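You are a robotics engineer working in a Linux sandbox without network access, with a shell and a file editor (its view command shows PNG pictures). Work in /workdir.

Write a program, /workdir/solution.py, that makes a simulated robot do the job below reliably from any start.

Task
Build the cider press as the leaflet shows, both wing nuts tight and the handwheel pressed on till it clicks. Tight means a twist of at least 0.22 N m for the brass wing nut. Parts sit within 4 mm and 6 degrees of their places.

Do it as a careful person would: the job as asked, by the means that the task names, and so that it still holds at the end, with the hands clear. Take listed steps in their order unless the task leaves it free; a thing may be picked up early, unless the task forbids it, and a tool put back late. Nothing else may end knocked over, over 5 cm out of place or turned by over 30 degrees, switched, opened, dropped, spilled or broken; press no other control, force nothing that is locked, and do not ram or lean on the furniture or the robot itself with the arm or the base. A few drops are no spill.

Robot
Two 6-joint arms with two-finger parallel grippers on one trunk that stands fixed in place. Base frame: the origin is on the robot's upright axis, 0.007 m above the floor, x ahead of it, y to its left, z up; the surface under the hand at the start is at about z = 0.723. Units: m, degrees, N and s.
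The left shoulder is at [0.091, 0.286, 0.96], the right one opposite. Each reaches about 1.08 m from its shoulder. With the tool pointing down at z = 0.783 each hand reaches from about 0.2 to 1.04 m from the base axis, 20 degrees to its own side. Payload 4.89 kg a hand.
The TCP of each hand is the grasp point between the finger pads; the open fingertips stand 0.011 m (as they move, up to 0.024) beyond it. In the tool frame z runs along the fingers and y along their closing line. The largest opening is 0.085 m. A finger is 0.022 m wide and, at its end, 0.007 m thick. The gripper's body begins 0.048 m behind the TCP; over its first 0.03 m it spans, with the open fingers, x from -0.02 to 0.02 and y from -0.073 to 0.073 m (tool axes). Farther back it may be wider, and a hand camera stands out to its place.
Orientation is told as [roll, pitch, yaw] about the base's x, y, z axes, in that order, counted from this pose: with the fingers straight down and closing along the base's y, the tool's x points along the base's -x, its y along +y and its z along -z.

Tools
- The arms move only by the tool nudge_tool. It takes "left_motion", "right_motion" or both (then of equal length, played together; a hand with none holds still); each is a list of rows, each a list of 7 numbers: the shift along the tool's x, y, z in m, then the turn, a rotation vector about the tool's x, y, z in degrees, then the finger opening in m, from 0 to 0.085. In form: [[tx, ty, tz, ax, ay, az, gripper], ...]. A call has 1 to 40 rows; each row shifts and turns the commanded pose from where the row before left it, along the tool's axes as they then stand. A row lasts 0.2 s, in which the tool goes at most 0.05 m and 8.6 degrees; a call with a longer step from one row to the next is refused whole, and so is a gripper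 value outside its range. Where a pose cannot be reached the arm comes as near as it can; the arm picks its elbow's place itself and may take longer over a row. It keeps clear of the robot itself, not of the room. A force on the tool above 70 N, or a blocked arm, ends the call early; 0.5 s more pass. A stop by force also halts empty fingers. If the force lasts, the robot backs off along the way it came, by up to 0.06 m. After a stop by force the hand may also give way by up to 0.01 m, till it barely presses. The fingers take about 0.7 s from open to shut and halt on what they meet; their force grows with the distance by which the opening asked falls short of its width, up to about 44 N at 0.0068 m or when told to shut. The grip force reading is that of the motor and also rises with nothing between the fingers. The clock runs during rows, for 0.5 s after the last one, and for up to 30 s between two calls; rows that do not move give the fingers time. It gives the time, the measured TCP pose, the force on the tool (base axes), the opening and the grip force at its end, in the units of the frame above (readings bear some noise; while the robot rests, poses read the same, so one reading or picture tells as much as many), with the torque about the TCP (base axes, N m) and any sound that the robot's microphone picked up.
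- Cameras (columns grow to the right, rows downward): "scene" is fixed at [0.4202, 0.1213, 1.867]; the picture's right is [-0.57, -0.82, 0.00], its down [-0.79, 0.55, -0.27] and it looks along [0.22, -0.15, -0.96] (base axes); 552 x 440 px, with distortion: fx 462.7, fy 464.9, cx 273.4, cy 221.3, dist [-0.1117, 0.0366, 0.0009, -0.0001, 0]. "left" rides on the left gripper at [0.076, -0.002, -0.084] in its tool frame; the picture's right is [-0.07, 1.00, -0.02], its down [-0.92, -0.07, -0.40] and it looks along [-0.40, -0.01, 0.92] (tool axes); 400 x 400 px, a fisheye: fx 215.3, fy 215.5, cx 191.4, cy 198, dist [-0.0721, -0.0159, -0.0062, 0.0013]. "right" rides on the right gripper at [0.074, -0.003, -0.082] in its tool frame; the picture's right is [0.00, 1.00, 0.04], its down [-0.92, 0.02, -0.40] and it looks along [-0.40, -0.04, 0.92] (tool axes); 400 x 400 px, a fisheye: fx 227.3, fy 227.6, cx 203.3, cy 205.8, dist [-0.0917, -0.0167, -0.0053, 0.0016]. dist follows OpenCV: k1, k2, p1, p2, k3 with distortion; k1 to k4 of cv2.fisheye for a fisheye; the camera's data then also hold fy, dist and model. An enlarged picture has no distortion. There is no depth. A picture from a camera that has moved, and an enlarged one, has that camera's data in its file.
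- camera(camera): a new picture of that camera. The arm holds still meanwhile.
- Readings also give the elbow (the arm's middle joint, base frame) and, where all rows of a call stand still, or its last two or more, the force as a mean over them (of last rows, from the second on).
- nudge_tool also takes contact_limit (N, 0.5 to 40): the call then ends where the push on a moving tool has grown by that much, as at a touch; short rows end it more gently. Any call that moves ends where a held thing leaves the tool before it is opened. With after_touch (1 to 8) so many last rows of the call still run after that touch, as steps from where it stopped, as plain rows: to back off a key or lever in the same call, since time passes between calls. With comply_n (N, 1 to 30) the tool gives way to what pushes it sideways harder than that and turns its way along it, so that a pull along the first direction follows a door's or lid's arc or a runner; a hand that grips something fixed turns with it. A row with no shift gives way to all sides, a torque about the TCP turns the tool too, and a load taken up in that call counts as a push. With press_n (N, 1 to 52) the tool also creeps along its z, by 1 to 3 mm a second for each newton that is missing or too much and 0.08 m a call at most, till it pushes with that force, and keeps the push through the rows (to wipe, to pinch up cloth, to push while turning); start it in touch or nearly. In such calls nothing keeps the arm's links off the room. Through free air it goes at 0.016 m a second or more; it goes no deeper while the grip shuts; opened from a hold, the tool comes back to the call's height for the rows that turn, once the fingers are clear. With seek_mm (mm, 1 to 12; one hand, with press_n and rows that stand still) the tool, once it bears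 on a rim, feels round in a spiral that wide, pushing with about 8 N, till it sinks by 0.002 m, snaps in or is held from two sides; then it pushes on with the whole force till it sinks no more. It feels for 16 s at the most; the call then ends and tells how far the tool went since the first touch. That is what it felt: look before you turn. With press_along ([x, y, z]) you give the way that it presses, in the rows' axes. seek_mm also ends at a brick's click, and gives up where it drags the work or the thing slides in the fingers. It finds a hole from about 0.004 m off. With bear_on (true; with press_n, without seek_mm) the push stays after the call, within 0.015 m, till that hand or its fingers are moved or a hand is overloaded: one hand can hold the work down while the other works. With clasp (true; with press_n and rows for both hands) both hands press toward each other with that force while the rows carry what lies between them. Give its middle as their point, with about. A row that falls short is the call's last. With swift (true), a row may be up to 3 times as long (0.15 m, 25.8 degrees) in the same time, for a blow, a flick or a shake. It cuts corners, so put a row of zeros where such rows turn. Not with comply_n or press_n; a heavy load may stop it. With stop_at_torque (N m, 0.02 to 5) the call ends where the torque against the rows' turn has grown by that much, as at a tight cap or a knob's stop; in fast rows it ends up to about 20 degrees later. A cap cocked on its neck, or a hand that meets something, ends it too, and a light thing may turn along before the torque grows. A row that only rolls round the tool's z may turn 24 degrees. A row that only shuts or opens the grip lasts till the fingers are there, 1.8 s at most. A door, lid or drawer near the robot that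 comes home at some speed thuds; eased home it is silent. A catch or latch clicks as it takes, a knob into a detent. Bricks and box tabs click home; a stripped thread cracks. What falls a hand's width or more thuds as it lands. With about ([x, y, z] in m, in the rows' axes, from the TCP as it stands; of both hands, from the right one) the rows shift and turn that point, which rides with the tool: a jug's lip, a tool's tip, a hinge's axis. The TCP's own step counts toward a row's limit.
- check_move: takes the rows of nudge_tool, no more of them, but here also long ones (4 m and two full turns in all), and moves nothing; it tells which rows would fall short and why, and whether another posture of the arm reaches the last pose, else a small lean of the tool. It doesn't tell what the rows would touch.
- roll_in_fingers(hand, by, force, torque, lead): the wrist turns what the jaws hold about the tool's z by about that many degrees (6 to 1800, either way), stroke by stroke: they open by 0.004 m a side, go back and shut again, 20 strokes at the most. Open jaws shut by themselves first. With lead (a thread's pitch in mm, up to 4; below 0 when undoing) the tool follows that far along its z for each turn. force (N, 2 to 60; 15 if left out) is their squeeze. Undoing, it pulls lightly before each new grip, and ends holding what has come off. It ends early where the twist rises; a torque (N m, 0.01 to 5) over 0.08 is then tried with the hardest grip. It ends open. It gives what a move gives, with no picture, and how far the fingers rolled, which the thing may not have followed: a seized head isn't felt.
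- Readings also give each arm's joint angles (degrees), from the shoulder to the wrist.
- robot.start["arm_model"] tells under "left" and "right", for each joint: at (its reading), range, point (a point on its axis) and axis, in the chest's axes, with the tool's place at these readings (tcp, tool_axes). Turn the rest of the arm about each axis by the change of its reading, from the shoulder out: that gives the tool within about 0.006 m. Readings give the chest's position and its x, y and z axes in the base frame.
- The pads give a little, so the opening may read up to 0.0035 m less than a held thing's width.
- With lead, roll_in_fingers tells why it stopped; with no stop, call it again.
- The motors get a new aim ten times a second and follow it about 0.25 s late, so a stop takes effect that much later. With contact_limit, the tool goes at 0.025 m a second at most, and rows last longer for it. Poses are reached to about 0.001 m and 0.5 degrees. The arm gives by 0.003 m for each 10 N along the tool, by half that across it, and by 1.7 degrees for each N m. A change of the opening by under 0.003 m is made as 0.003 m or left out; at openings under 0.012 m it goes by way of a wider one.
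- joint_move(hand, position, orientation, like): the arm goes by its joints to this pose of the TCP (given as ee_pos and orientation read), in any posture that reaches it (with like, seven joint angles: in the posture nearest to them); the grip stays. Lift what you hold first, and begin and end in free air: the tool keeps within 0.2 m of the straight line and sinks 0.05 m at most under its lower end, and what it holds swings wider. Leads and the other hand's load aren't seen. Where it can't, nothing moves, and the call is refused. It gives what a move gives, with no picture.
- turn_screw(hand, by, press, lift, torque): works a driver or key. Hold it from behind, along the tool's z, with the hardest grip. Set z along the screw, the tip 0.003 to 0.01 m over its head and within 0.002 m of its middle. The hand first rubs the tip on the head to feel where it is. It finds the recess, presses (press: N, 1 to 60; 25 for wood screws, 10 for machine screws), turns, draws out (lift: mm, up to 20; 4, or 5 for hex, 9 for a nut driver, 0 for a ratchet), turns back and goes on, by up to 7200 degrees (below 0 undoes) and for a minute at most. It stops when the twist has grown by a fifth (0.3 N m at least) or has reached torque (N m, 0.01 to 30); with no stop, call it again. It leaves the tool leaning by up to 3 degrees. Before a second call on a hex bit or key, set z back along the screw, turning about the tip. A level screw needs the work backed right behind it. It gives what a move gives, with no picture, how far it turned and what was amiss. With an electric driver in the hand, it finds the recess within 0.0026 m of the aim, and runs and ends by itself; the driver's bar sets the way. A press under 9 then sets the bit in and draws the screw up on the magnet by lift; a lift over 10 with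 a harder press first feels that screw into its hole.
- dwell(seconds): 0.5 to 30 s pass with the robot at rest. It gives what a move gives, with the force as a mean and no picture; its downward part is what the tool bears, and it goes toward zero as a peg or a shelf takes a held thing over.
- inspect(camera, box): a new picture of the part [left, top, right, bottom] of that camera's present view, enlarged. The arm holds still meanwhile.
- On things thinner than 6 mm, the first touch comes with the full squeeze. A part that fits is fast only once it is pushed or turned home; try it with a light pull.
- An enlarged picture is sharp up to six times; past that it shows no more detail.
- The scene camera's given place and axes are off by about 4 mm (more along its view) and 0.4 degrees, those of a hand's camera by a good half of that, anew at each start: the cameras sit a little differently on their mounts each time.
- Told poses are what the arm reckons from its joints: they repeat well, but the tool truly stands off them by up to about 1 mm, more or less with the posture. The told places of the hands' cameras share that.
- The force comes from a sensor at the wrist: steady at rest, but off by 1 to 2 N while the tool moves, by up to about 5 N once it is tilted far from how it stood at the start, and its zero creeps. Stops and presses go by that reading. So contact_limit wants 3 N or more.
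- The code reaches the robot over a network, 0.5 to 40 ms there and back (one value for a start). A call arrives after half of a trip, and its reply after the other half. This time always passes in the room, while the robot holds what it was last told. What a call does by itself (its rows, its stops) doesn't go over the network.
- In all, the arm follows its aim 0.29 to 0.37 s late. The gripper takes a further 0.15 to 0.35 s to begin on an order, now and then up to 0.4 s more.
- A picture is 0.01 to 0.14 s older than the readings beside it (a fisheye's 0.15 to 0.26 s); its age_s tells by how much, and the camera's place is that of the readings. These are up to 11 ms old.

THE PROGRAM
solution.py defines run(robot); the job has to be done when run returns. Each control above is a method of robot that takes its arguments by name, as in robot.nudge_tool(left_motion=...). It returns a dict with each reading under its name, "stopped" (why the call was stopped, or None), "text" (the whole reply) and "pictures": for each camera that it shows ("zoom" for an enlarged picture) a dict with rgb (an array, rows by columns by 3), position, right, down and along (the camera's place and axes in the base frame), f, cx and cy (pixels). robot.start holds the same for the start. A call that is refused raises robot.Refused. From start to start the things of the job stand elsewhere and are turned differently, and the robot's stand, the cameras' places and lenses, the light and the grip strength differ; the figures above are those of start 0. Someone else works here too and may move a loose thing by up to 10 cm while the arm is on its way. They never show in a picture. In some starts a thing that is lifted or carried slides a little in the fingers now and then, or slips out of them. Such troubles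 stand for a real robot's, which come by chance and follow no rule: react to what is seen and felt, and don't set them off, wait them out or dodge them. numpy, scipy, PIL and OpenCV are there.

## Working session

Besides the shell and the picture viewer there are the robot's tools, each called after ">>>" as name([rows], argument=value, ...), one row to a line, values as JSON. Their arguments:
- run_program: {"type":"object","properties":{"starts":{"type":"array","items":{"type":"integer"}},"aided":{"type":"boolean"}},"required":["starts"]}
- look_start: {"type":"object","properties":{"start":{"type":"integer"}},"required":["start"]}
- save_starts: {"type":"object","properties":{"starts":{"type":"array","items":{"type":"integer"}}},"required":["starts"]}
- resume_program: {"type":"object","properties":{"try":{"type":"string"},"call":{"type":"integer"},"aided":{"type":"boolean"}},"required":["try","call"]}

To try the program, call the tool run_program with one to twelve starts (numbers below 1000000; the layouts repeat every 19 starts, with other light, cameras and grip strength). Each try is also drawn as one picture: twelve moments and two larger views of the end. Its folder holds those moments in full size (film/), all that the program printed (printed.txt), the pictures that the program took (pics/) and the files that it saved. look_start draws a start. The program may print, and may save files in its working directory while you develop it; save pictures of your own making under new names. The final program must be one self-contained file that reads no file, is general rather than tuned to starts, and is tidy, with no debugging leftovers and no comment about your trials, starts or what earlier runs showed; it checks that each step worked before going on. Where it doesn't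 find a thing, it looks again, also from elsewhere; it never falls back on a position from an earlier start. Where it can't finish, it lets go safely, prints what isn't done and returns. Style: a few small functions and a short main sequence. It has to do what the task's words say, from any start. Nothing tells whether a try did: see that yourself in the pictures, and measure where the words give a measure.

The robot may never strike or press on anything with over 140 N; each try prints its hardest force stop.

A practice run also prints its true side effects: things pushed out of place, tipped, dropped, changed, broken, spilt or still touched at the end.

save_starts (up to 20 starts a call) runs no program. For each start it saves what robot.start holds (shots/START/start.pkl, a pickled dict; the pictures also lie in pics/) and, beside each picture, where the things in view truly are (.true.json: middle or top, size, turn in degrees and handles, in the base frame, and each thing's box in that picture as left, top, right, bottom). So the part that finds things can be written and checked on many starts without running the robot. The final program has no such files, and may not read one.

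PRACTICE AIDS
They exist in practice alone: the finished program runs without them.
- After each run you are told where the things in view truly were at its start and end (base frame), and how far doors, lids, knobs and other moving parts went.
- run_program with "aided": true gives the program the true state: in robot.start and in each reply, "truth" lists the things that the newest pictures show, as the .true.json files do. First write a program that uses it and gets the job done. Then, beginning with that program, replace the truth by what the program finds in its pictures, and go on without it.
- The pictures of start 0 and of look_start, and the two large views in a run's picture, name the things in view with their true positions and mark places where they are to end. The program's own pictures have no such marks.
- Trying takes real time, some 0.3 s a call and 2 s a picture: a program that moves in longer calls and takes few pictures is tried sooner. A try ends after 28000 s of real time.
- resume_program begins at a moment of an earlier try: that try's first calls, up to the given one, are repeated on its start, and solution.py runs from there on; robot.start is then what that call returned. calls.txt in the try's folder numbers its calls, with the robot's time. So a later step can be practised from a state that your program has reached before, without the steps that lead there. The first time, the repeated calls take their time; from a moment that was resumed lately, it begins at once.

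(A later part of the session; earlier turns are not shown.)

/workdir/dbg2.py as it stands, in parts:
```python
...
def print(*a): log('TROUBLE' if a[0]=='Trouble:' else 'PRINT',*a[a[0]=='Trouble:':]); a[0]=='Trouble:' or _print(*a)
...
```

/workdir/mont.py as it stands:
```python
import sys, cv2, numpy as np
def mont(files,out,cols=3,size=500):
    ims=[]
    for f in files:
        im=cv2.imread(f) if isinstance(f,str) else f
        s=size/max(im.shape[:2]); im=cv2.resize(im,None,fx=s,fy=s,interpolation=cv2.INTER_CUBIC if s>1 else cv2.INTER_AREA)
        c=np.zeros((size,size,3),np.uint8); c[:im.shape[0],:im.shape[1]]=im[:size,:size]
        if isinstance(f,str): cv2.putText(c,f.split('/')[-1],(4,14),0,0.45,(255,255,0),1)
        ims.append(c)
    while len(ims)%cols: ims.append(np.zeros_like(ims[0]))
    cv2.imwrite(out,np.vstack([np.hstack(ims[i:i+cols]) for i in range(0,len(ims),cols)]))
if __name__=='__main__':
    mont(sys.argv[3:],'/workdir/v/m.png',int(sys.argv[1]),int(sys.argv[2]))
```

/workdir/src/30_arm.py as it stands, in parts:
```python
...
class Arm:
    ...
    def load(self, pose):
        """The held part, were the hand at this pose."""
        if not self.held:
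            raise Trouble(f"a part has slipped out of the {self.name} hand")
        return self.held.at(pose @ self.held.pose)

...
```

>>> run_program(starts=[171,172,173,174,175,176,177,178,179,180,181,182])

```text
start 171: the program ran to its end; ended at 1863 s after 752 calls; force stops 0; side effects: none; picture: runs/040_start171/film.png
truly, at the start (base frame, m): drain plate middle [0.847, 0.181, 0.748], turned -119.0 degrees; black foot hoop middle [0.875, 0.337, 0.751], turned -79.0 degrees; steel top hoop middle [0.83, -0.452, 0.742], turned -153.0 degrees; screw beam middle [0.894, -0.01, 0.78], turned -84.0 degrees; oak stave middle [0.672, 0.188, 0.786], turned 89.0 degrees; oak stave middle [0.673, 0.24, 0.786], turned 88.0 degrees; oak stave middle [0.657, 0.306, 0.786], turned -87.0 degrees; oak stave middle [0.71, 0.194, 0.786], turned -107.0 degrees; oak stave middle [0.713, 0.252, 0.786], turned 76.0 degrees; oak stave middle [0.717, 0.318, 0.786], turned 82.0 degrees; oak stave middle [0.637, -0.205, 0.786], turned 93.0 degrees; oak stave middle [0.641, -0.273, 0.786], turned 92.0 degrees; oak stave middle [0.658, -0.329, 0.786], turned 89.0 degrees; oak stave middle [0.719, -0.229, 0.786], turned 90.0 degrees; oak stave middle [0.718, -0.272, 0.786], turned 85.0 degrees; oak stave middle [0.717, -0.34, 0.786], turned 92.0 degrees
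truly, at the end (base frame, m): drain plate middle [0.736, -0.014, 0.766], turned -137.0 degrees; black foot hoop middle [0.735, -0.012, 0.77], turned -131.0 degrees; steel top hoop middle [0.734, -0.013, 0.85], turned -89.0 degrees; screw beam middle [0.736, -0.014, 0.909], turned -91.0 degrees; oak stave middle [0.694, -0.052, 0.804], turned -46.0 degrees; oak stave middle [0.75, 0.041, 0.804], turned 164.0 degrees; oak stave middle [0.721, 0.041, 0.804], turned 14.0 degrees; oak stave middle [0.79, 0.0, 0.804], turned -77.0 degrees; oak stave middle [0.719, -0.067, 0.804], turned -17.0 degrees; oak stave middle [0.775, 0.026, 0.804], turned 134.0 degrees; oak stave middle [0.68, -0.027, 0.804], turned 104.0 degrees; oak stave middle [0.696, 0.028, 0.804], turned -137.0 degrees; oak stave middle [0.681, 0.002, 0.804], turned -106.0 degrees; oak stave middle [0.774, -0.054, 0.804], turned -136.0 degrees; oak stave middle [0.789, -0.029, 0.804], turned -106.0 degrees; oak stave middle [0.748, -0.068, 0.804], turned -166.0 degrees
Trouble: the left hand was stopped in row 7 (left hand): the held thing left the tool; the commanded pose is now the measured one
The press is built.

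start 172: the program ran to its end; ended at 2081 s after 823 calls; force stops 0; side effects: none; picture: runs/040_start172/film.png
truly, at the start (base frame, m): drain plate middle [0.909, 0.45, 0.748], turned 53.0 degrees; black foot hoop middle [0.8, 0.584, 0.752], turned -47.0 degrees; steel top hoop middle [0.882, -0.18, 0.743], turned 95.0 degrees; screw beam middle [0.939, 0.197, 0.78], turned 98.0 degrees; oak stave middle [0.712, 0.373, 0.786], turned 89.0 degrees; oak stave middle [0.73, 0.423, 0.786], turned 97.0 degrees; oak stave middle [0.713, 0.489, 0.786], turned 89.0 degrees; oak stave middle [0.752, 0.376, 0.786], turned 80.0 degrees; oak stave middle [0.77, 0.43, 0.786], turned 89.0 degrees; oak stave middle [0.745, 0.487, 0.786], turned 72.0 degrees; oak stave middle [0.706, -0.022, 0.786], turned -93.0 degrees; oak stave middle [0.706, -0.08, 0.786], turned 89.0 degrees; oak stave middle [0.705, -0.138, 0.786], turned 90.0 degrees; oak stave middle [0.771, 0.006, 0.786], turned 71.0 degrees; oak stave middle [0.742, -0.071, 0.786], turned 102.0 degrees; oak stave middle [0.74, -0.146, 0.786], turned 78.0 degrees
truly, at the end (base frame, m): drain plate middle [0.776, 0.175, 0.767], turned 22.0 degrees; black foot hoop middle [0.776, 0.174, 0.77], turned -113.0 degrees; steel top hoop middle [0.776, 0.174, 0.85], turned 59.0 degrees; screw beam middle [0.776, 0.175, 0.908], turned 89.0 degrees; oak stave middle [0.763, 0.229, 0.804], turned 14.0 degrees; oak stave middle [0.792, 0.228, 0.804], turned -16.0 degrees; oak stave middle [0.761, 0.12, 0.804], turned -16.0 degrees; oak stave middle [0.736, 0.136, 0.804], turned 134.0 degrees; oak stave middle [0.817, 0.214, 0.804], turned 134.0 degrees; oak stave middle [0.723, 0.19, 0.804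], turned 75.0 degrees; oak stave middle [0.831, 0.16, 0.804], turned -106.0 degrees; oak stave middle [0.816, 0.134, 0.804], turned 44.0 degrees; oak stave middle [0.791, 0.121, 0.804], turned -166.0 degrees; oak stave middle [0.722, 0.16, 0.804], turned -76.0 degrees; oak stave middle [0.831, 0.188, 0.804], turned -76.0 degrees; oak stave middle [0.738, 0.215, 0.804], turned -136.0 degrees
Trouble: the left hand was stopped in row 9 (left hand): the held thing left the tool; the commanded pose is now the measured one
Trouble: the oak stave isn't where it was
The press is built.

start 173: the program ran to its end; ended at 1968 s after 775 calls; force stops 0; side effects: none; picture: runs/040_start173/film.png
truly, at the start (base frame, m): drain plate middle [0.953, 0.299, 0.76], turned -19.0 degrees; black foot hoop middle [0.975, 0.492, 0.761], turned -54.0 degrees; steel top hoop middle [0.947, -0.233, 0.755], turned 35.0 degrees; screw beam middle [0.963, 0.056, 0.791], turned 49.0 degrees; oak stave middle [0.761, 0.263, 0.797], turned -93.0 degrees; oak stave middle [0.743, 0.326, 0.797], turned -107.0 degrees; oak stave middle [0.77, 0.386, 0.797], turned -92.0 degrees; oak stave middle [0.801, 0.255, 0.797], turned 85.0 degrees; oak stave middle [0.799, 0.326, 0.797], turned 84.0 degrees; oak stave middle [0.811, 0.393, 0.797], turned 84.0 degrees; oak stave middle [0.731, -0.134, 0.797], turned 86.0 degrees; oak stave middle [0.728, -0.175, 0.797], turned -97.0 degrees; oak stave middle [0.718, -0.257, 0.797], turned 99.0 degrees; oak stave middle [0.788, -0.123, 0.797], turned 86.0 degrees; oak stave middle [0.757, -0.171, 0.797], turned 96.0 degrees; oak stave middle [0.779, -0.235, 0.797], turned 86.0 degrees
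truly, at the end (base frame, m): drain plate middle [0.812, 0.067, 0.778], turned -38.0 degrees; black foot hoop middle [0.812, 0.067, 0.781], turned -61.0 degrees; steel top hoop middle [0.812, 0.067, 0.858], turned 28.0 degrees; screw beam middle [0.811, 0.067, 0.915], turned 86.0 degrees; oak stave middle [0.863, 0.05, 0.814], turned 71.0 degrees; oak stave middle [0.776, 0.109, 0.814], turned -139.0 degrees; oak stave middle [0.802, 0.121, 0.814], turned -169.0 degrees; oak stave middle [0.852, 0.103, 0.814], turned -49.0 degrees; oak stave middle [0.83, 0.119, 0.814], turned -19.0 degrees; oak stave middle [0.865, 0.078, 0.814], turned 101.0 degrees; oak stave middle [0.761, 0.085, 0.814], turned 71.0 degrees; oak stave middle [0.759, 0.057, 0.814], turned 101.0 degrees; oak stave middle [0.794, 0.016, 0.814], turned 161.0 degrees; oak stave middle [0.847, 0.026, 0.814], turned 41.0 degrees; oak stave middle [0.771, 0.032, 0.814], turned -49.0 degrees; oak stave middle [0.822, 0.014, 0.814], turned 11.0 degrees
Trouble: the wing nut isn't where it was
The press is built.

start 174: the program ran to its end; ended at 1796 s after 707 calls; force stops 0; side effects: none; picture: runs/040_start174/film.png
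truly, at the start (base frame, m): drain plate middle [0.848, 0.276, 0.746], turned 165.0 degrees; black foot hoop middle [0.907, 0.444, 0.75], turned 121.0 degrees; steel top hoop middle [0.869, -0.239, 0.742], turned -21.0 degrees; screw beam middle [0.904, 0.081, 0.778], turned 99.0 degrees; oak stave middle [0.7, 0.277, 0.783], turned 85.0 degrees; oak stave middle [0.704, 0.324, 0.783], turned 87.0 degrees; oak stave middle [0.726, 0.382, 0.783], turned 87.0 degrees; oak stave middle [0.738, 0.278, 0.783], turned 76.0 degrees; oak stave middle [0.762, 0.328, 0.783], turned 87.0 degrees; oak stave middle [0.749, 0.385, 0.783], turned 94.0 degrees; oak stave middle [0.666, -0.102, 0.783], turned 86.0 degrees; oak stave middle [0.638, -0.161, 0.783], turned 82.0 degrees; oak stave middle [0.636, -0.244, 0.783], turned 81.0 degrees; oak stave middle [0.705, -0.117, 0.783], turned 87.0 degrees; oak stave middle [0.698, -0.158, 0.783], turned 97.0 degrees; oak stave middle [0.694, -0.221, 0.783], turned -91.0 degrees
truly, at the end (base frame, m): drain plate middle [0.749, 0.076, 0.764], turned 145.0 degrees; black foot hoop middle [0.748, 0.077, 0.768], turned 71.0 degrees; steel top hoop middle [0.749, 0.076, 0.846], turned 20.0 degrees; screw beam middle [0.749, 0.077, 0.904], turned 85.0 degrees; oak stave middle [0.768, 0.129, 0.801], turned -20.0 degrees; oak stave middle [0.739, 0.131, 0.801], turned 10.0 degrees; oak stave middle [0.694, 0.067, 0.801], turned 100.0 degrees; oak stave middle [0.803, 0.086, 0.801], turned 100.0 degrees; oak stave middle [0.791, 0.112, 0.801], turned 130.0 degrees; oak stave middle [0.706, 0.041, 0.801], turned -51.0 degrees; oak stave middle [0.758, 0.022, 0.801], turned -170.0 degrees; oak stave middle [0.697, 0.096, 0.801],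 turned 70.0 degrees; oak stave middle [0.73, 0.024, 0.801], turned 160.0 degrees; oak stave middle [0.8, 0.058, 0.801], turned -110.0 degrees; oak stave middle [0.784, 0.034, 0.801], turned 40.0 degrees; oak stave middle [0.714, 0.119, 0.801], turned -140.0 degrees
The press is built.

start 175: the program ran to its end; ended at 2037 s after 843 calls; force stops 0; side effects: none; picture: runs/040_start175/film.png
truly, at the start (base frame, m): drain plate middle [0.936, 0.233, 0.762], turned 140.0 degrees; black foot hoop middle [0.976, 0.469, 0.762], turned -113.0 degrees; steel top hoop middle [0.869, -0.407, 0.757], turned -43.0 degrees; screw beam middle [0.941, 0.028, 0.794], turned 86.0 degrees; oak stave middle [0.751, 0.244, 0.8], turned 84.0 degrees; oak stave middle [0.74, 0.295, 0.8], turned 86.0 degrees; oak stave middle [0.763, 0.35, 0.8], turned 84.0 degrees; oak stave middle [0.807, 0.201, 0.8], turned -85.0 degrees; oak stave middle [0.813, 0.274, 0.8], turned -94.0 degrees; oak stave middle [0.798, 0.353, 0.8], turned 80.0 degrees; oak stave middle [0.685, -0.165, 0.8], turned 103.0 degrees; oak stave middle [0.704, -0.216, 0.8], turned 84.0 degrees; oak stave middle [0.681, -0.267, 0.8], turned 83.0 degrees; oak stave middle [0.767, -0.164, 0.8], turned 85.0 degrees; oak stave middle [0.761, -0.221, 0.8], turned 84.0 degrees; oak stave middle [0.732, -0.291, 0.8], turned -93.0 degrees
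truly, at the end (base frame, m): drain plate middle [0.797, 0.031, 0.78], turned 121.0 degrees; black foot hoop middle [0.796, 0.031, 0.784], turned -119.0 degrees; steel top hoop middle [0.797, 0.032, 0.863], turned -7.0 degrees; screw beam middle [0.796, 0.031, 0.922], turned 84.0 degrees; oak stave middle [0.817, 0.083, 0.818], turned -21.0 degrees; oak stave middle [0.806, -0.024, 0.818], turned 9.0 degrees; oak stave middle [0.762, 0.074, 0.818], turned 39.0 degrees; oak stave middle [0.849, 0.011, 0.818], turned -110.0 degrees; oak stave middle [0.841, 0.067, 0.818], turned -51.0 degrees; oak stave middle [0.852, 0.04, 0.818], turned 99.0 degrees; oak stave middle [0.742, 0.023, 0.818], turned 99.0 degrees; oak stave middle [0.777, -0.021, 0.818], turned 159.0 degrees; oak stave middle [0.754, -0.004, 0.818], turned -51.0 degrees; oak stave middle [0.788, 0.087, 0.818], turned 9.0 degrees; oak stave middle [0.832, -0.012, 0.818], turned -141.0 degrees; oak stave middle [0.745, 0.051, 0.818], turned -111.0 degrees
Trouble: the left hand was stopped in row 10 (left hand): the held thing left the tool; the commanded pose is now the measured one
Trouble: the handwheel isn't where it was
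The press is built.

start 176: the program ran to its end; ended at 2349 s after 906 calls; force stops 0; side effects: none; picture: runs/040_start176/film.png
truly, at the start (base frame, m): drain plate middle [0.854, 0.359, 0.753], turned 42.0 degrees; black foot hoop middle [0.88, 0.552, 0.756], turned 3.0 degrees; steel top hoop middle [0.884, -0.29, 0.746], turned 76.0 degrees; screw beam middle [0.912, 0.178, 0.785], turned -75.0 degrees; oak stave middle [0.687, 0.349, 0.791], turned 95.0 degrees; oak stave middle [0.685, 0.4, 0.791], turned -89.0 degrees; oak stave middle [0.681, 0.474, 0.791], turned 92.0 degrees; oak stave middle [0.746, 0.344, 0.791], turned -86.0 degrees; oak stave middle [0.743, 0.402, 0.791], turned 93.0 degrees; oak stave middle [0.716, 0.461, 0.791], turned 103.0 degrees; oak stave middle [0.706, -0.056, 0.791], turned 93.0 degrees; oak stave middle [0.709, -0.114, 0.791], turned 93.0 degrees; oak stave middle [0.693, -0.194, 0.791], turned 105.0 degrees; oak stave middle [0.744, -0.044, 0.791], turned 78.0 degrees; oak stave middle [0.767, -0.112, 0.791], turned 93.0 degrees; oak stave middle [0.749, -0.15, 0.791], turned 111.0 degrees
truly, at the end (base frame, m): drain plate middle [0.765, 0.146, 0.772], turned 17.0 degrees; black foot hoop middle [0.764, 0.147, 0.775], turned -58.0 degrees; steel top hoop middle [0.764, 0.146, 0.855], turned 108.0 degrees; screw beam middle [0.764, 0.146, 0.914], turned -88.0 degrees; oak stave middle [0.782, 0.092, 0.809], turned 18.0 degrees; oak stave middle [0.711, 0.129, 0.809], turned 108.0 degrees; oak stave middle [0.726, 0.104, 0.809], turned -42.0 degrees; oak stave middle [0.802, 0.188, 0.809], turned 138.0 degrees; oak stave middle [0.777, 0.201, 0.809], turned -13.0 degrees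; oak stave middle [0.709, 0.158, 0.809], turned 78.0 degrees; oak stave middle [0.807, 0.108, 0.809], turned 48.0 degrees; oak stave middle [0.723, 0.184, 0.809], turned -132.0 degrees; oak stave middle [0.752, 0.091, 0.809], turned 168.0 degrees; oak stave middle [0.819, 0.134, 0.809], turned -102.0 degrees; oak stave middle [0.818, 0.163, 0.809], turned -72.0 degrees; oak stave middle [0.747, 0.199, 0.809], turned -162.0 degrees
Trouble: the left hand was stopped in row 7 (left hand): the held thing left the tool; the commanded pose is now the measured one
Trouble: the wing nut isn't where it was
Trouble: the fingers didn't get the wing nut
Trouble: the fingers didn't get the wing nut
The press is built.

start 177: the program ran to its end; ended at 2330 s after 929 calls; force stops 0; side effects: none; picture: runs/040_start177/film.png
truly, at the start (base frame, m): drain plate middle [0.884, 0.163, 0.745], turned -151.0 degrees; black foot hoop middle [0.898, 0.368, 0.749], turned 127.0 degrees; steel top hoop middle [0.831, -0.464, 0.741], turned 74.0 degrees; screw beam middle [0.929, -0.031, 0.777], turned 84.0 degrees; oak stave middle [0.708, 0.132, 0.783], turned 85.0 degrees; oak stave middle [0.687, 0.214, 0.783], turned -86.0 degrees; oak stave middle [0.72, 0.275, 0.783], turned -97.0 degrees; oak stave middle [0.769, 0.154, 0.783], turned 86.0 degrees; oak stave middle [0.755, 0.2, 0.783], turned -93.0 degrees; oak stave middle [0.76, 0.292, 0.783], turned 97.0 degrees; oak stave middle [0.681, -0.237, 0.783], turned -91.0 degrees; oak stave middle [0.656, -0.276, 0.783], turned 85.0 degrees; oak stave middle [0.693, -0.344, 0.783], turned 84.0 degrees; oak stave middle [0.739, -0.241, 0.783], turned 86.0 degrees; oak stave middle [0.735, -0.299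, 0.783], turned 86.0 degrees; oak stave middle [0.73, -0.357, 0.783], turned -96.0 degrees
truly, at the end (base frame, m): drain plate middle [0.763, -0.044, 0.764], turned -160.0 degrees; black foot hoop middle [0.763, -0.044, 0.767], turned 79.0 degrees; steel top hoop middle [0.763, -0.044, 0.847], turned 111.0 degrees; screw beam middle [0.764, -0.044, 0.906], turned 86.0 degrees; oak stave middle [0.782, 0.009, 0.802], turned -19.0 degrees; oak stave middle [0.753, 0.011, 0.802], turned 11.0 degrees; oak stave middle [0.721, -0.081, 0.802], turned 131.0 degrees; oak stave middle [0.8, -0.086, 0.802], turned 41.0 degrees; oak stave middle [0.819, -0.034, 0.802], turned 101.0 degrees; oak stave middle [0.806, -0.008, 0.802], turned -49.0 degrees; oak stave middle [0.711, -0.026, 0.802], turned 71.0 degrees; oak stave middle [0.709, -0.054, 0.802], turned -79.0 degrees; oak stave middle [0.727, -0.001, 0.802], turned 41.0 degrees; oak stave middle [0.816, -0.063, 0.802], turned -109.0 degrees; oak stave middle [0.774, -0.099, 0.802], turned -169.0 degrees; oak stave middle [0.745, -0.097, 0.802], turned 161.0 degrees
Trouble: the right hand was stopped in row 15 (right hand): the held thing left the tool; the commanded pose is now the measured one
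Trouble: the right hand was stopped in row 7 (right hand): the held thing left the tool; the commanded pose is now the measured one
Trouble: the right hand was stopped in row 7 (right hand): the held thing left the tool; the commanded pose is now the measured one
Trouble: the right hand was stopped in row 24 (right hand): the held thing left the tool; the commanded pose is now the measured one
The press is built.

start 178: the program ran to its end; ended at 2269 s after 937 calls; force stops 0; side effects: none; picture: runs/040_start178/film.png
truly, at the start (base frame, m): drain plate middle [0.975, 0.256, 0.764], turned -168.0 degrees; black foot hoop middle [1.002, 0.409, 0.767], turned -110.0 degrees; steel top hoop middle [0.941, -0.298, 0.759], turned -64.0 degrees; screw beam middle [1.014, 0.03, 0.794], turned -77.0 degrees; oak stave middle [0.81, 0.269, 0.8], turned 86.0 degrees; oak stave middle [0.815, 0.316, 0.8], turned 81.0 degrees; oak stave middle [0.804, 0.364, 0.8], turned 85.0 degrees; oak stave middle [0.858, 0.226, 0.8], turned 70.0 degrees; oak stave middle [0.871, 0.311, 0.8], turned -94.0 degrees; oak stave middle [0.87, 0.395, 0.8], turned 82.0 degrees; oak stave middle [0.756, -0.102, 0.8], turned 83.0 degrees; oak stave middle [0.766, -0.178, 0.8], turned 84.0 degrees; oak stave middle [0.741, -0.232, 0.8], turned 73.0 degrees; oak stave middle [0.825, -0.149, 0.8], turned 85.0 degrees; oak stave middle [0.822, -0.183, 0.8], turned 84.0 degrees; oak stave middle [0.79, -0.236, 0.8], turned 97.0 degrees
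truly, at the end (base frame, m): drain plate middle [0.826, 0.066, 0.781], turned -142.0 degrees; black foot hoop middle [0.825, 0.066, 0.785], turned -131.0 degrees; steel top hoop middle [0.827, 0.066, 0.862], turned -86.0 degrees; screw beam middle [0.826, 0.066, 0.919], turned -96.0 degrees; oak stave middle [0.817, 0.12, 0.818], turned 9.0 degrees; oak stave middle [0.876, 0.047, 0.818], turned -111.0 degrees; oak stave middle [0.791, 0.108, 0.818], turned 39.0 degrees; oak stave middle [0.845, 0.116, 0.818], turned -21.0 degrees; oak stave middle [0.868, 0.1, 0.818], turned -51.0 degrees; oak stave middle [0.879, 0.074, 0.818], turned 99.0 degrees; oak stave middle [0.806, 0.015, 0.818], turned 159.0 degrees; oak stave middle [0.772, 0.057, 0.818], turned 99.0 degrees; oak stave middle [0.783, 0.031, 0.818], turned -51.0 degrees; oak stave middle [0.86, 0.023, 0.818], turned 39.0 degrees; oak stave middle [0.834, 0.012, 0.818], turned 9.0 degrees; oak stave middle [0.775, 0.085, 0.818], turned -111.0 degrees
Trouble: the left hand was stopped in row 6 (left hand): the held thing left the tool; the commanded pose is now the measured one
Trouble: the screw beam isn't where it was
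Trouble: the fingers didn't get the wing nut
Trouble: the right hand was stopped in row 7 (right hand): the held thing left the tool; the commanded pose is now the measured one
The press is built.

start 179: the program ran to its end; ended at 1763 s after 700 calls; force stops 0; side effects: none; picture: runs/040_start179/film.png
truly, at the start (base frame, m): drain plate middle [0.911, 0.287, 0.761], turned -95.0 degrees; black foot hoop middle [1.01, 0.451, 0.761], turned -95.0 degrees; steel top hoop middle [0.886, -0.13, 0.756], turned -66.0 degrees; screw beam middle [0.964, 0.062, 0.792], turned 86.0 degrees; oak stave middle [0.739, 0.282, 0.798], turned 91.0 degrees; oak stave middle [0.738, 0.34, 0.798], turned 91.0 degrees; oak stave middle [0.738, 0.397, 0.798], turned -89.0 degrees; oak stave middle [0.796, 0.283, 0.798], turned 91.0 degrees; oak stave middle [0.775, 0.338, 0.798], turned -110.0 degrees; oak stave middle [0.794, 0.425, 0.798], turned 79.0 degrees; oak stave middle [0.744, -0.085, 0.798], turned 88.0 degrees; oak stave middle [0.745, -0.167, 0.798], turned 91.0 degrees; oak stave middle [0.746, -0.224, 0.798], turned 91.0 degrees; oak stave middle [0.801, -0.109, 0.798], turned 91.0 degrees; oak stave middle [0.785, -0.166, 0.798], turned 84.0 degrees; oak stave middle [0.785, -0.208, 0.798], turned 85.0 degrees
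truly, at the end (base frame, m): drain plate middle [0.808, 0.087, 0.779], turned -110.0 degrees; black foot hoop middle [0.808, 0.086, 0.782], turned -110.0 degrees; steel top hoop middle [0.808, 0.087, 0.861], turned -83.0 degrees; screw beam middle [0.809, 0.086, 0.919], turned 91.0 degrees; oak stave middle [0.793, 0.14, 0.816], turned -164.0 degrees; oak stave middle [0.755, 0.072, 0.816], turned -74.0 degrees; oak stave middle [0.77, 0.047, 0.816], turned 136.0 degrees; oak stave middle [0.847, 0.127, 0.816], turned -44.0 degrees; oak stave middle [0.822, 0.14, 0.816], turned 166.0 degrees; oak stave middle [0.862, 0.102, 0.816], turned 105.0 degrees; oak stave middle [0.848, 0.048, 0.816], turned 46.0 degrees; oak stave middle [0.755, 0.1, 0.816], turned 76.0 degrees; oak stave middle [0.795, 0.033, 0.816], turned -14.0 degrees; oak stave middle [0.862, 0.073, 0.816], turned 76.0 degrees; oak stave middle [0.769, 0.126, 0.816], turned 46.0 degrees; oak stave middle [0.823, 0.033, 0.816], turned 15.0 degrees
The press is built.

start 180: the program ran to its end; ended at 3872 s after 1521 calls; force stops 0; side effects: press nut0 on the floor; picture: runs/040_start180/film.png
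truly, at the start (base frame, m): drain plate middle [0.863, 0.278, 0.753], turned 119.0 degrees; black foot hoop middle [0.935, 0.454, 0.757], turned -21.0 degrees; steel top hoop middle [0.872, -0.335, 0.749], turned -41.0 degrees; screw beam middle [0.927, 0.058, 0.786], turned -109.0 degrees; oak stave middle [0.728, 0.286, 0.792], turned 84.0 degrees; oak stave middle [0.733, 0.33, 0.792], turned 84.0 degrees; oak stave middle [0.756, 0.393, 0.792], turned 85.0 degrees; oak stave middle [0.758, 0.274, 0.792], turned 72.0 degrees; oak stave middle [0.793, 0.338, 0.792], turned 84.0 degrees; oak stave middle [0.815, 0.393, 0.792], turned 85.0 degrees; oak stave middle [0.688, -0.115, 0.792], turned -92.0 degrees; oak stave middle [0.682, -0.174, 0.792], turned 84.0 degrees; oak stave middle [0.676, -0.232, 0.792], turned -93.0 degrees; oak stave middle [0.731, -0.109, 0.792], turned 82.0 degrees; oak stave middle [0.741, -0.18, 0.792], turned 81.0 degrees; oak stave middle [0.707, -0.242, 0.792], turned -81.0 degrees
truly, at the end (base frame, m): drain plate middle [0.777, 0.079, 0.772], turned 171.0 degrees; black foot hoop middle [0.776, 0.079, 0.776], turned -71.0 degrees; steel top hoop middle [0.776, 0.078, 0.857], turned -20.0 degrees; screw beam middle [0.777, 0.078, 0.916], turned -95.0 degrees; oak stave middle [0.812, 0.034, 0.81], turned -141.0 degrees; oak stave middle [0.796, 0.132, 0.81], turned -21.0 degrees; oak stave middle [0.723, 0.099, 0.81], turned 70.0 degrees; oak stave middle [0.767, 0.135, 0.81], turned 9.0 degrees; oak stave middle [0.833, 0.088, 0.81], turned 99.0 degrees; oak stave middle [0.82, 0.115, 0.81], turned 129.0 degrees; oak stave middle [0.74, 0.123, 0.81], turned -141.0 degrees; oak stave middle [0.786, 0.022, 0.81], turned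 -170.0 degrees; oak stave middle [0.733, 0.042, 0.81], turned 129.0 degrees; oak stave middle [0.83, 0.059, 0.81], turned -110.0 degrees; oak stave middle [0.756, 0.025, 0.81], turned -21.0 degrees; oak stave middle [0.72, 0.069, 0.81], turned -80.0 degrees
Trouble: the fingers didn't get the oak stave
Trouble: the left hand was stopped in row 6 (left hand): the held thing left the tool; the commanded pose is now the measured one
Trouble: the fingers didn't get the wing nut
Trouble: no wing nut is in sight
Trouble: no wing nut is in sight
Trouble: no wing nut is in sight
Trouble: no wing nut is in sight
Trouble: no wing nut is in sight
Trouble: the fingers didn't get the wing nut
Trouble: no wing nut is in sight
Trouble: no wing nut is in sight
Trouble: no wing nut is in sight
Trouble: no wing nut is in sight
Trouble: no wing nut is in sight
Trouble: no wing nut is in sight
Not done: wing nut, handwheel

start 181: the program ran to its end; ended at 2629 s after 1066 calls; force stops 0; side effects: none; picture: runs/040_start181/film.png
truly, at the start (base frame, m): drain plate middle [0.897, 0.167, 0.764], turned 54.0 degrees; black foot hoop middle [0.905, 0.365, 0.764], turned 79.0 degrees; steel top hoop middle [0.724, -0.497, 0.756], turned -134.0 degrees; screw beam middle [0.915, -0.052, 0.795], turned 64.0 degrees; oak stave middle [0.724, 0.138, 0.801], turned 84.0 degrees; oak stave middle [0.715, 0.219, 0.801], turned 81.0 degrees; oak stave middle [0.735, 0.251, 0.801], turned 81.0 degrees; oak stave middle [0.757, 0.134, 0.801], turned 75.0 degrees; oak stave middle [0.786, 0.189, 0.801], turned 84.0 degrees; oak stave middle [0.772, 0.249, 0.801], turned 95.0 degrees; oak stave middle [0.685, -0.247, 0.801], turned 87.0 degrees; oak stave middle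 [0.679, -0.303, 0.801], turned 84.0 degrees; oak stave middle [0.656, -0.355, 0.801], turned 87.0 degrees; oak stave middle [0.741, -0.253, 0.801], turned 84.0 degrees; oak stave middle [0.753, -0.304, 0.801], turned 81.0 degrees; oak stave middle [0.729, -0.385, 0.801], turned -91.0 degrees
truly, at the end (base frame, m): drain plate middle [0.77, -0.061, 0.782], turned 34.0 degrees; black foot hoop middle [0.77, -0.062, 0.785], turned 25.0 degrees; steel top hoop middle [0.769, -0.062, 0.863], turned -63.0 degrees; screw beam middle [0.77, -0.062, 0.92], turned 84.0 degrees; oak stave middle [0.736, -0.019, 0.818], turned -141.0 degrees; oak stave middle [0.79, -0.01, 0.818], turned -21.0 degrees; oak stave middle [0.75, -0.112, 0.818], turned -21.0 degrees; oak stave middle [0.813, -0.027, 0.818], turned -51.0 degrees; oak stave middle [0.824, -0.053, 0.818], turned -81.0 degrees; oak stave middle [0.779, -0.115, 0.818], turned -171.0 degrees; oak stave middle [0.728, -0.095, 0.818], turned -51.0 degrees; oak stave middle [0.762, -0.007, 0.818], turned 10.0 degrees; oak stave middle [0.716, -0.07, 0.818], turned 99.0 degrees; oak stave middle [0.821, -0.081, 0.818], turned -111.0 degrees; oak stave middle [0.719, -0.042, 0.818], turned 69.0 degrees; oak stave middle [0.805, -0.103, 0.818], turned 39.0 degrees
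Trouble: the oak stave isn't where it was
Trouble: the oak stave isn't where it was
Trouble: the right hand was stopped in row 6 (right hand): the held thing left the tool; the commanded pose is now the measured one
Trouble: the left hand was stopped in row 1 (left hand): the held thing left the tool; the commanded pose is now the measured one
The press is built.

start 182: the program ran to its end; ended at 1783 s after 709 calls; force stops 0; side effects: none; picture: runs/040_start182/film.png
truly, at the start (base frame, m): drain plate middle [0.819, 0.331, 0.75], turned 57.0 degrees; black foot hoop middle [0.905, 0.505, 0.753], turned 97.0 degrees; steel top hoop middle [0.905, -0.197, 0.746], turned -166.0 degrees; screw beam middle [0.86, 0.132, 0.782], turned -105.0 degrees; oak stave middle [0.64, 0.344, 0.788], turned 96.0 degrees; oak stave middle [0.637, 0.389, 0.788], turned 94.0 degrees; oak stave middle [0.633, 0.447, 0.788], turned 94.0 degrees; oak stave middle [0.699, 0.316, 0.788], turned 94.0 degrees; oak stave middle [0.712, 0.389, 0.788], turned 90.0 degrees; oak stave middle [0.691, 0.451, 0.788], turned 94.0 degrees; oak stave middle [0.665, -0.033, 0.788], turned 110.0 degrees; oak stave middle [0.652, -0.098, 0.788], turned 101.0 degrees; oak stave middle [0.664, -0.203, 0.788], turned 77.0 degrees; oak stave middle [0.724, -0.056, 0.788], turned 94.0 degrees; oak stave middle [0.728, -0.102, 0.788], turned -86.0 degrees; oak stave middle [0.732, -0.17, 0.788], turned 94.0 degrees
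truly, at the end (base frame, m): drain plate middle [0.721, 0.141, 0.768], turned 44.0 degrees; black foot hoop middle [0.721, 0.141, 0.772], turned 69.0 degrees; steel top hoop middle [0.721, 0.141, 0.851], turned -146.0 degrees; screw beam middle [0.721, 0.142, 0.909], turned 94.0 degrees; oak stave middle [0.71, 0.087, 0.806], turned 169.0 degrees; oak stave middle [0.668, 0.123, 0.806], turned -71.0 degrees; oak stave middle [0.684, 0.099, 0.806], turned -41.0 degrees; oak stave middle [0.703, 0.193, 0.806], turned -161.0 degrees; oak stave middle [0.732, 0.195, 0.806], turned -11.0 degrees; oak stave middle [0.679, 0.177, 0.806], turned 49.0 degrees; oak stave middle [0.762, 0.104, 0.806], turned 49.0 degrees; oak stave middle [0.739, 0.088, 0.806], turned -161.0 degrees; oak stave middle [0.667, 0.151, 0.806], turned 79.0 degrees; oak stave middle [0.774, 0.159, 0.806], turned 109.0 degrees; oak stave middle [0.758, 0.183, 0.806], turned 139.0 degrees; oak stave middle [0.776, 0.131, 0.806], turned 79.0 degrees
The press is built.
```

```bash
cd /workdir; ls runs/040_start180 runs/040_start180/film; ls runs/040_start180/pics | wc -l; ls runs/040_start180/pics | sed -n '1,4p;$p'; tail -5 runs/040_start180/calls.txt; python3 - <<'E'
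import cv2,glob,numpy as np
from mont import mont
ims=[]
for s in range(171,183):
    f=sorted(glob.glob(f'runs/040_start{s}/film/*.png')); print(s,f[-1].split('/')[-1],cv2.imread(f[-1]).shape,end=';')
E
```

```text
runs/040_start180:
calls.txt
film
film.png
pics
printed.txt
solution.py

runs/040_start180/film:
00_0s.png
01_72s.png
02_154s.png
03_332s.png
04_535s.png
05_949s.png
06_1171s.png
07_1650s.png
08_2041s.png
09_2828s.png
10_3306s.png
11_3872s.png
1228
000_left.json
000_left.png
000_right.json
000_right.png
998_zoom.png
1517 3858.9 s nudge_tool
1518 3858.9 s inspect
1519 3858.9 s inspect
1520 3867.8 s nudge_tool
1521 3871.8 s nudge_tool
171 11_1863s.png (400, 640, 3);172 11_2081s.png (400, 640, 3);173 11_1968s.png (400, 640, 3);174 11_1796s.png (400, 640, 3);175 11_2037s.png (400, 640, 3);176 11_2349s.png (400, 640, 3);177 11_2330s.png (400, 640, 3);178 11_2269s.png (400, 640, 3);179 11_1763s.png (400, 640, 3);180 11_3872s.png (400, 640, 3);181 11_2629s.png (400, 640, 3);182 11_1783s.png (400, 640, 3);
```

View /workdir/runs/040_start180/film.png

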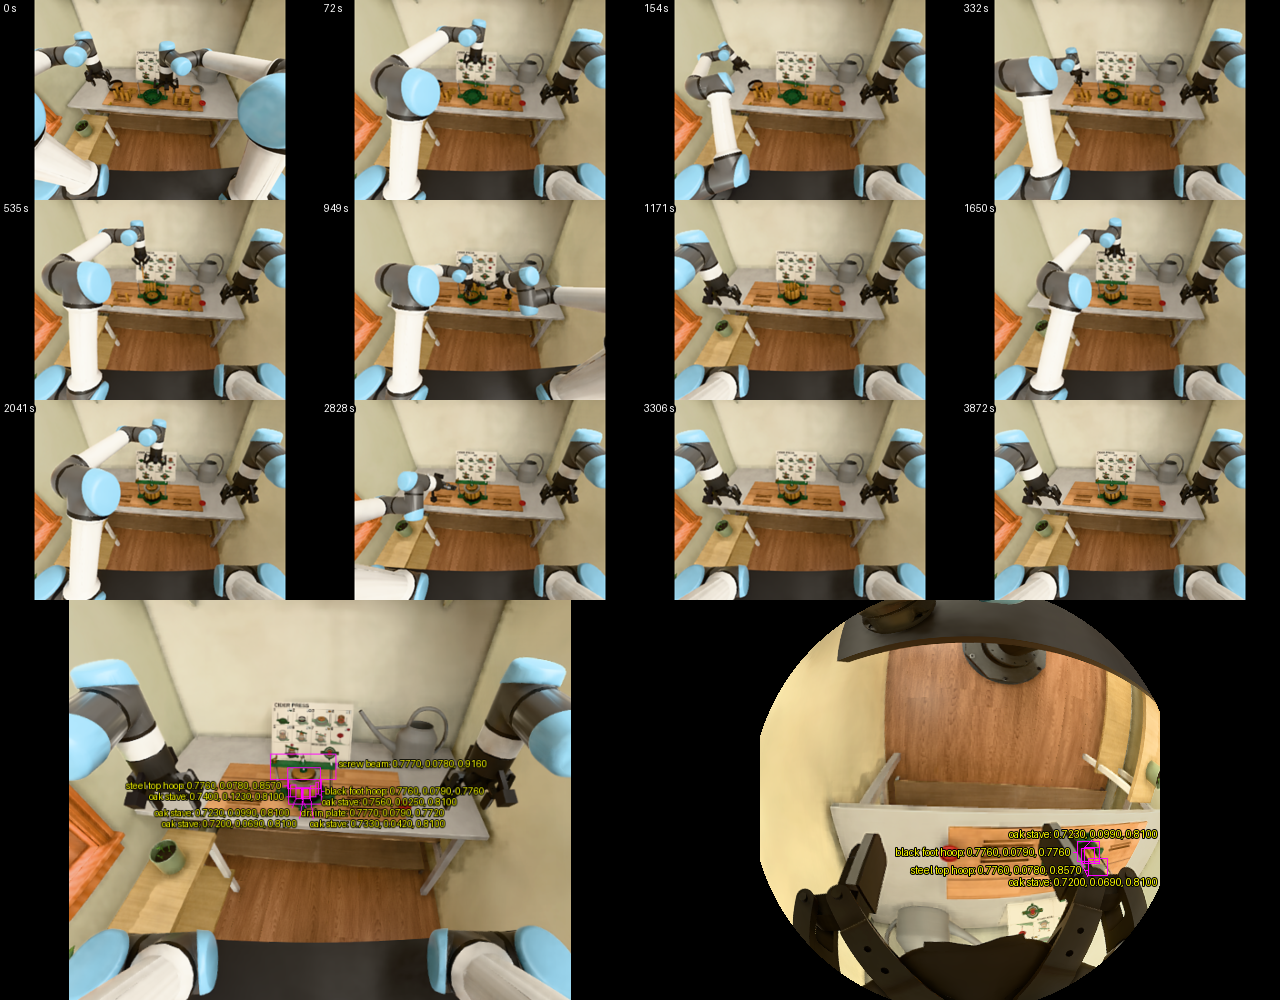

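```bash
cd /workdir && python3 - <<'E'
import cv2,glob,json,numpy as np
from mont import mont
d='runs/040_start180'
fs=sorted(glob.glob(d+'/pics/*_zoom.png'),key=lambda f:int(f.split('/')[-1].split('_')[0]))
T={int(l.split()[0]):l.split()[1] for l in open(d+'/calls.txt') if l.split() and l.split()[0].isdigit()}
ims=[]
for f in fs:
    n=int(f.split('/')[-1].split('_')[0]); j=json.load(open(f[:-4]+'.json'))
    if 440<n<1250 and j['f']>900 and len(ims)<32:
        im=cv2.resize(cv2.imread(f),(200,200)); cv2.putText(im,'%d %ss'%(n,T.get(n,'')[:4]),(2,16),0,.6,(255,255,0),2); p=np.array(j['position']); a=np.array(j['along']); q=p+a*(0.75-p[2])/a[2]
        cv2.putText(im,'%d,%d'%(q[0]*1000,q[1]*1000),(2,194),0,.6,(255,255,0),2); ims.append(im)
mont(ims,'v/m.png',8,160)
E
```

```text
(no output)
```

View /workdir/v/m.png

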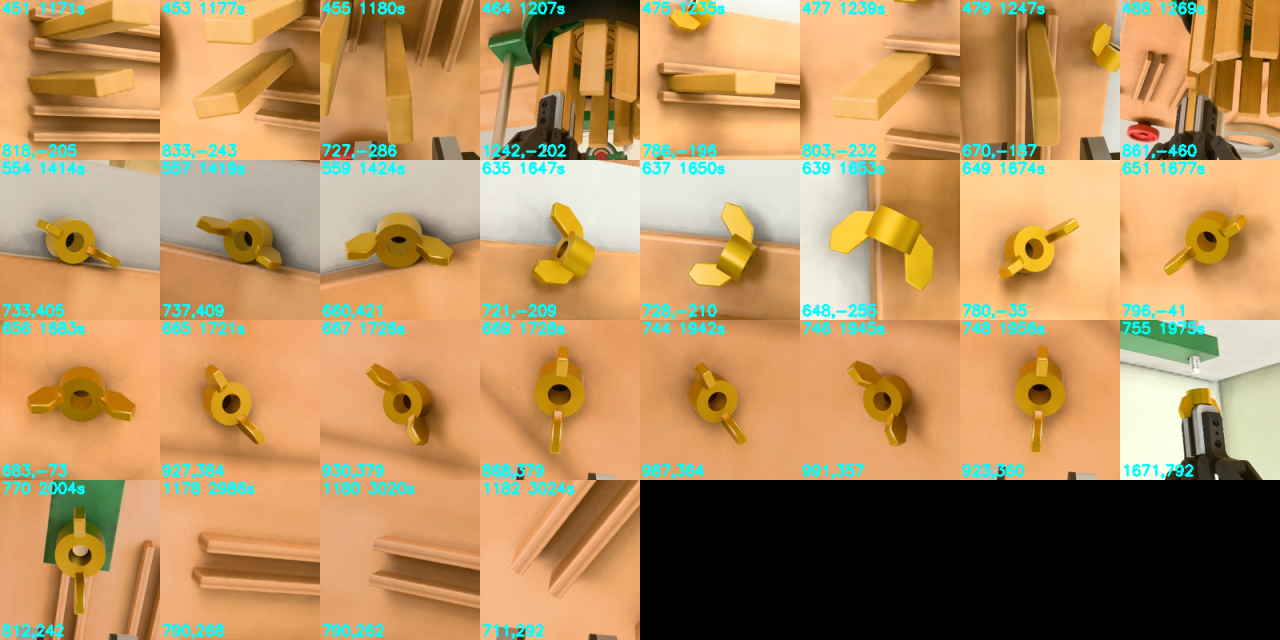

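```bash
cd /workdir; python3 - <<'E'
import cv2,glob,json,numpy as np
from mont import mont
A=[];B=[]
for s in range(171,183):
    if s==180: continue
    d=f'runs/040_start{s}'
    f=sorted(glob.glob(d+'/pics/*_zoom.png'),key=lambda f:int(f.split('/')[-1].split('_')[0]))[-1]
    im=cv2.resize(cv2.imread(f)[::-1,::-1],(300,300)); cv2.putText(im,str(s),(2,20),0,.7,(255,255,0),2); A.append(im)
    im=cv2.imread(sorted(glob.glob(d+'/film/*.png'))[-1]); b,g,r=cv2.split(im.astype(np.float32))
    m=cv2.GaussianBlur(((g>1.25*r)&(g>1.1*b)).astype(np.float32),(0,0),14)*cv2.GaussianBlur(((r>2.6*g)&(r>70)).astype(np.float32),(0,0),14); y,x=np.unravel_index(m.argmax(),m.shape)
    im=cv2.resize(cv2.getRectSubPix(im,(170,170),(float(x),float(y+10))),(300,300),interpolation=cv2.INTER_CUBIC); cv2.putText(im,'%d end'%s,(2,20),0,.7,(255,255,0),2); B.append(im)
mont(A,'v/m.png',4,300); mont(B,'v/m2.png',4,280)
E
md5sum solution.py runs/040_start182/solution.py
```

```text
d63f09086963d0d171816c6712794ee3  solution.py
d63f09086963d0d171816c6712794ee3  runs/040_start182/solution.py
```

View /workdir/v/m.png

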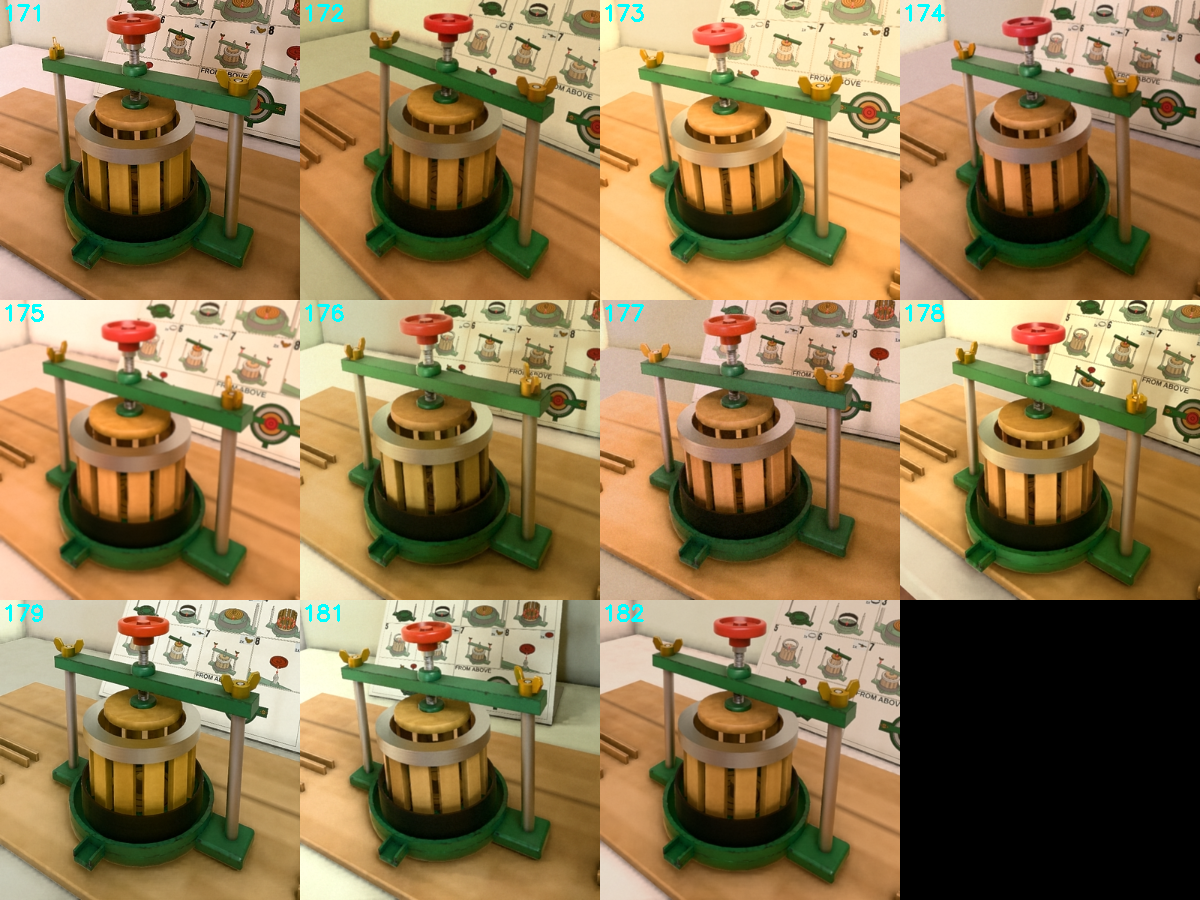

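View /workdir/v/m2.png

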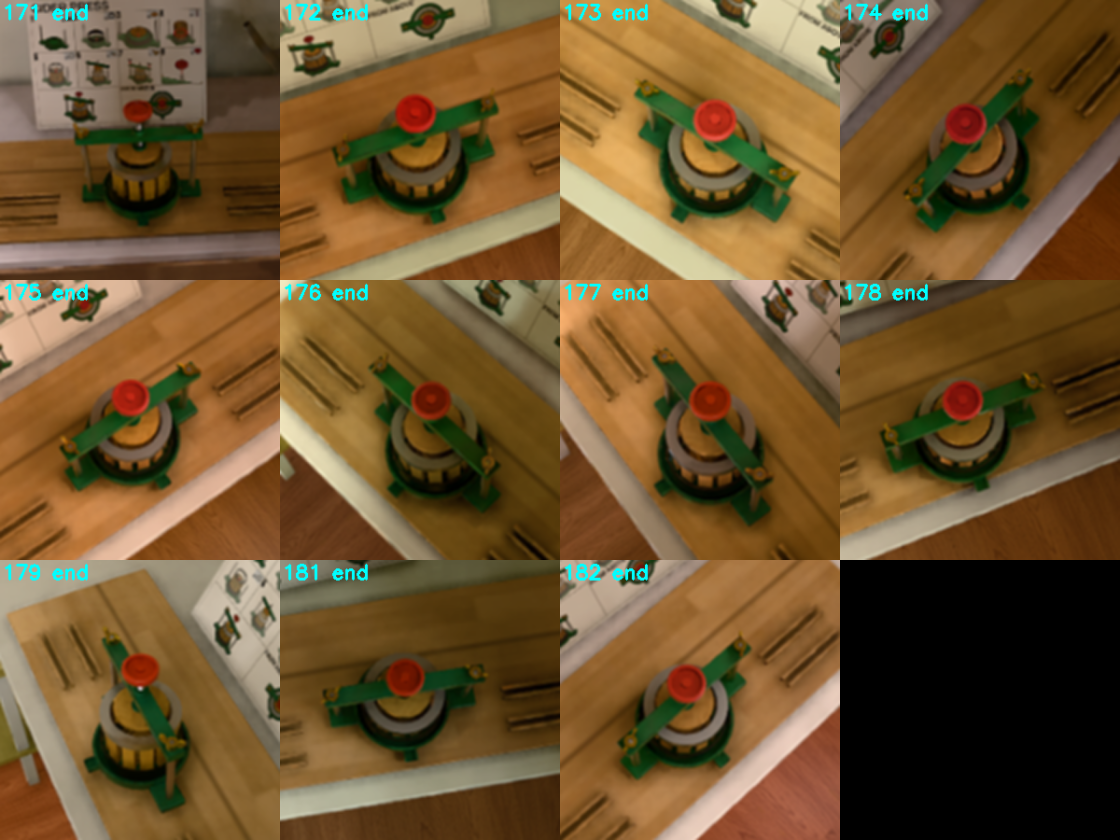

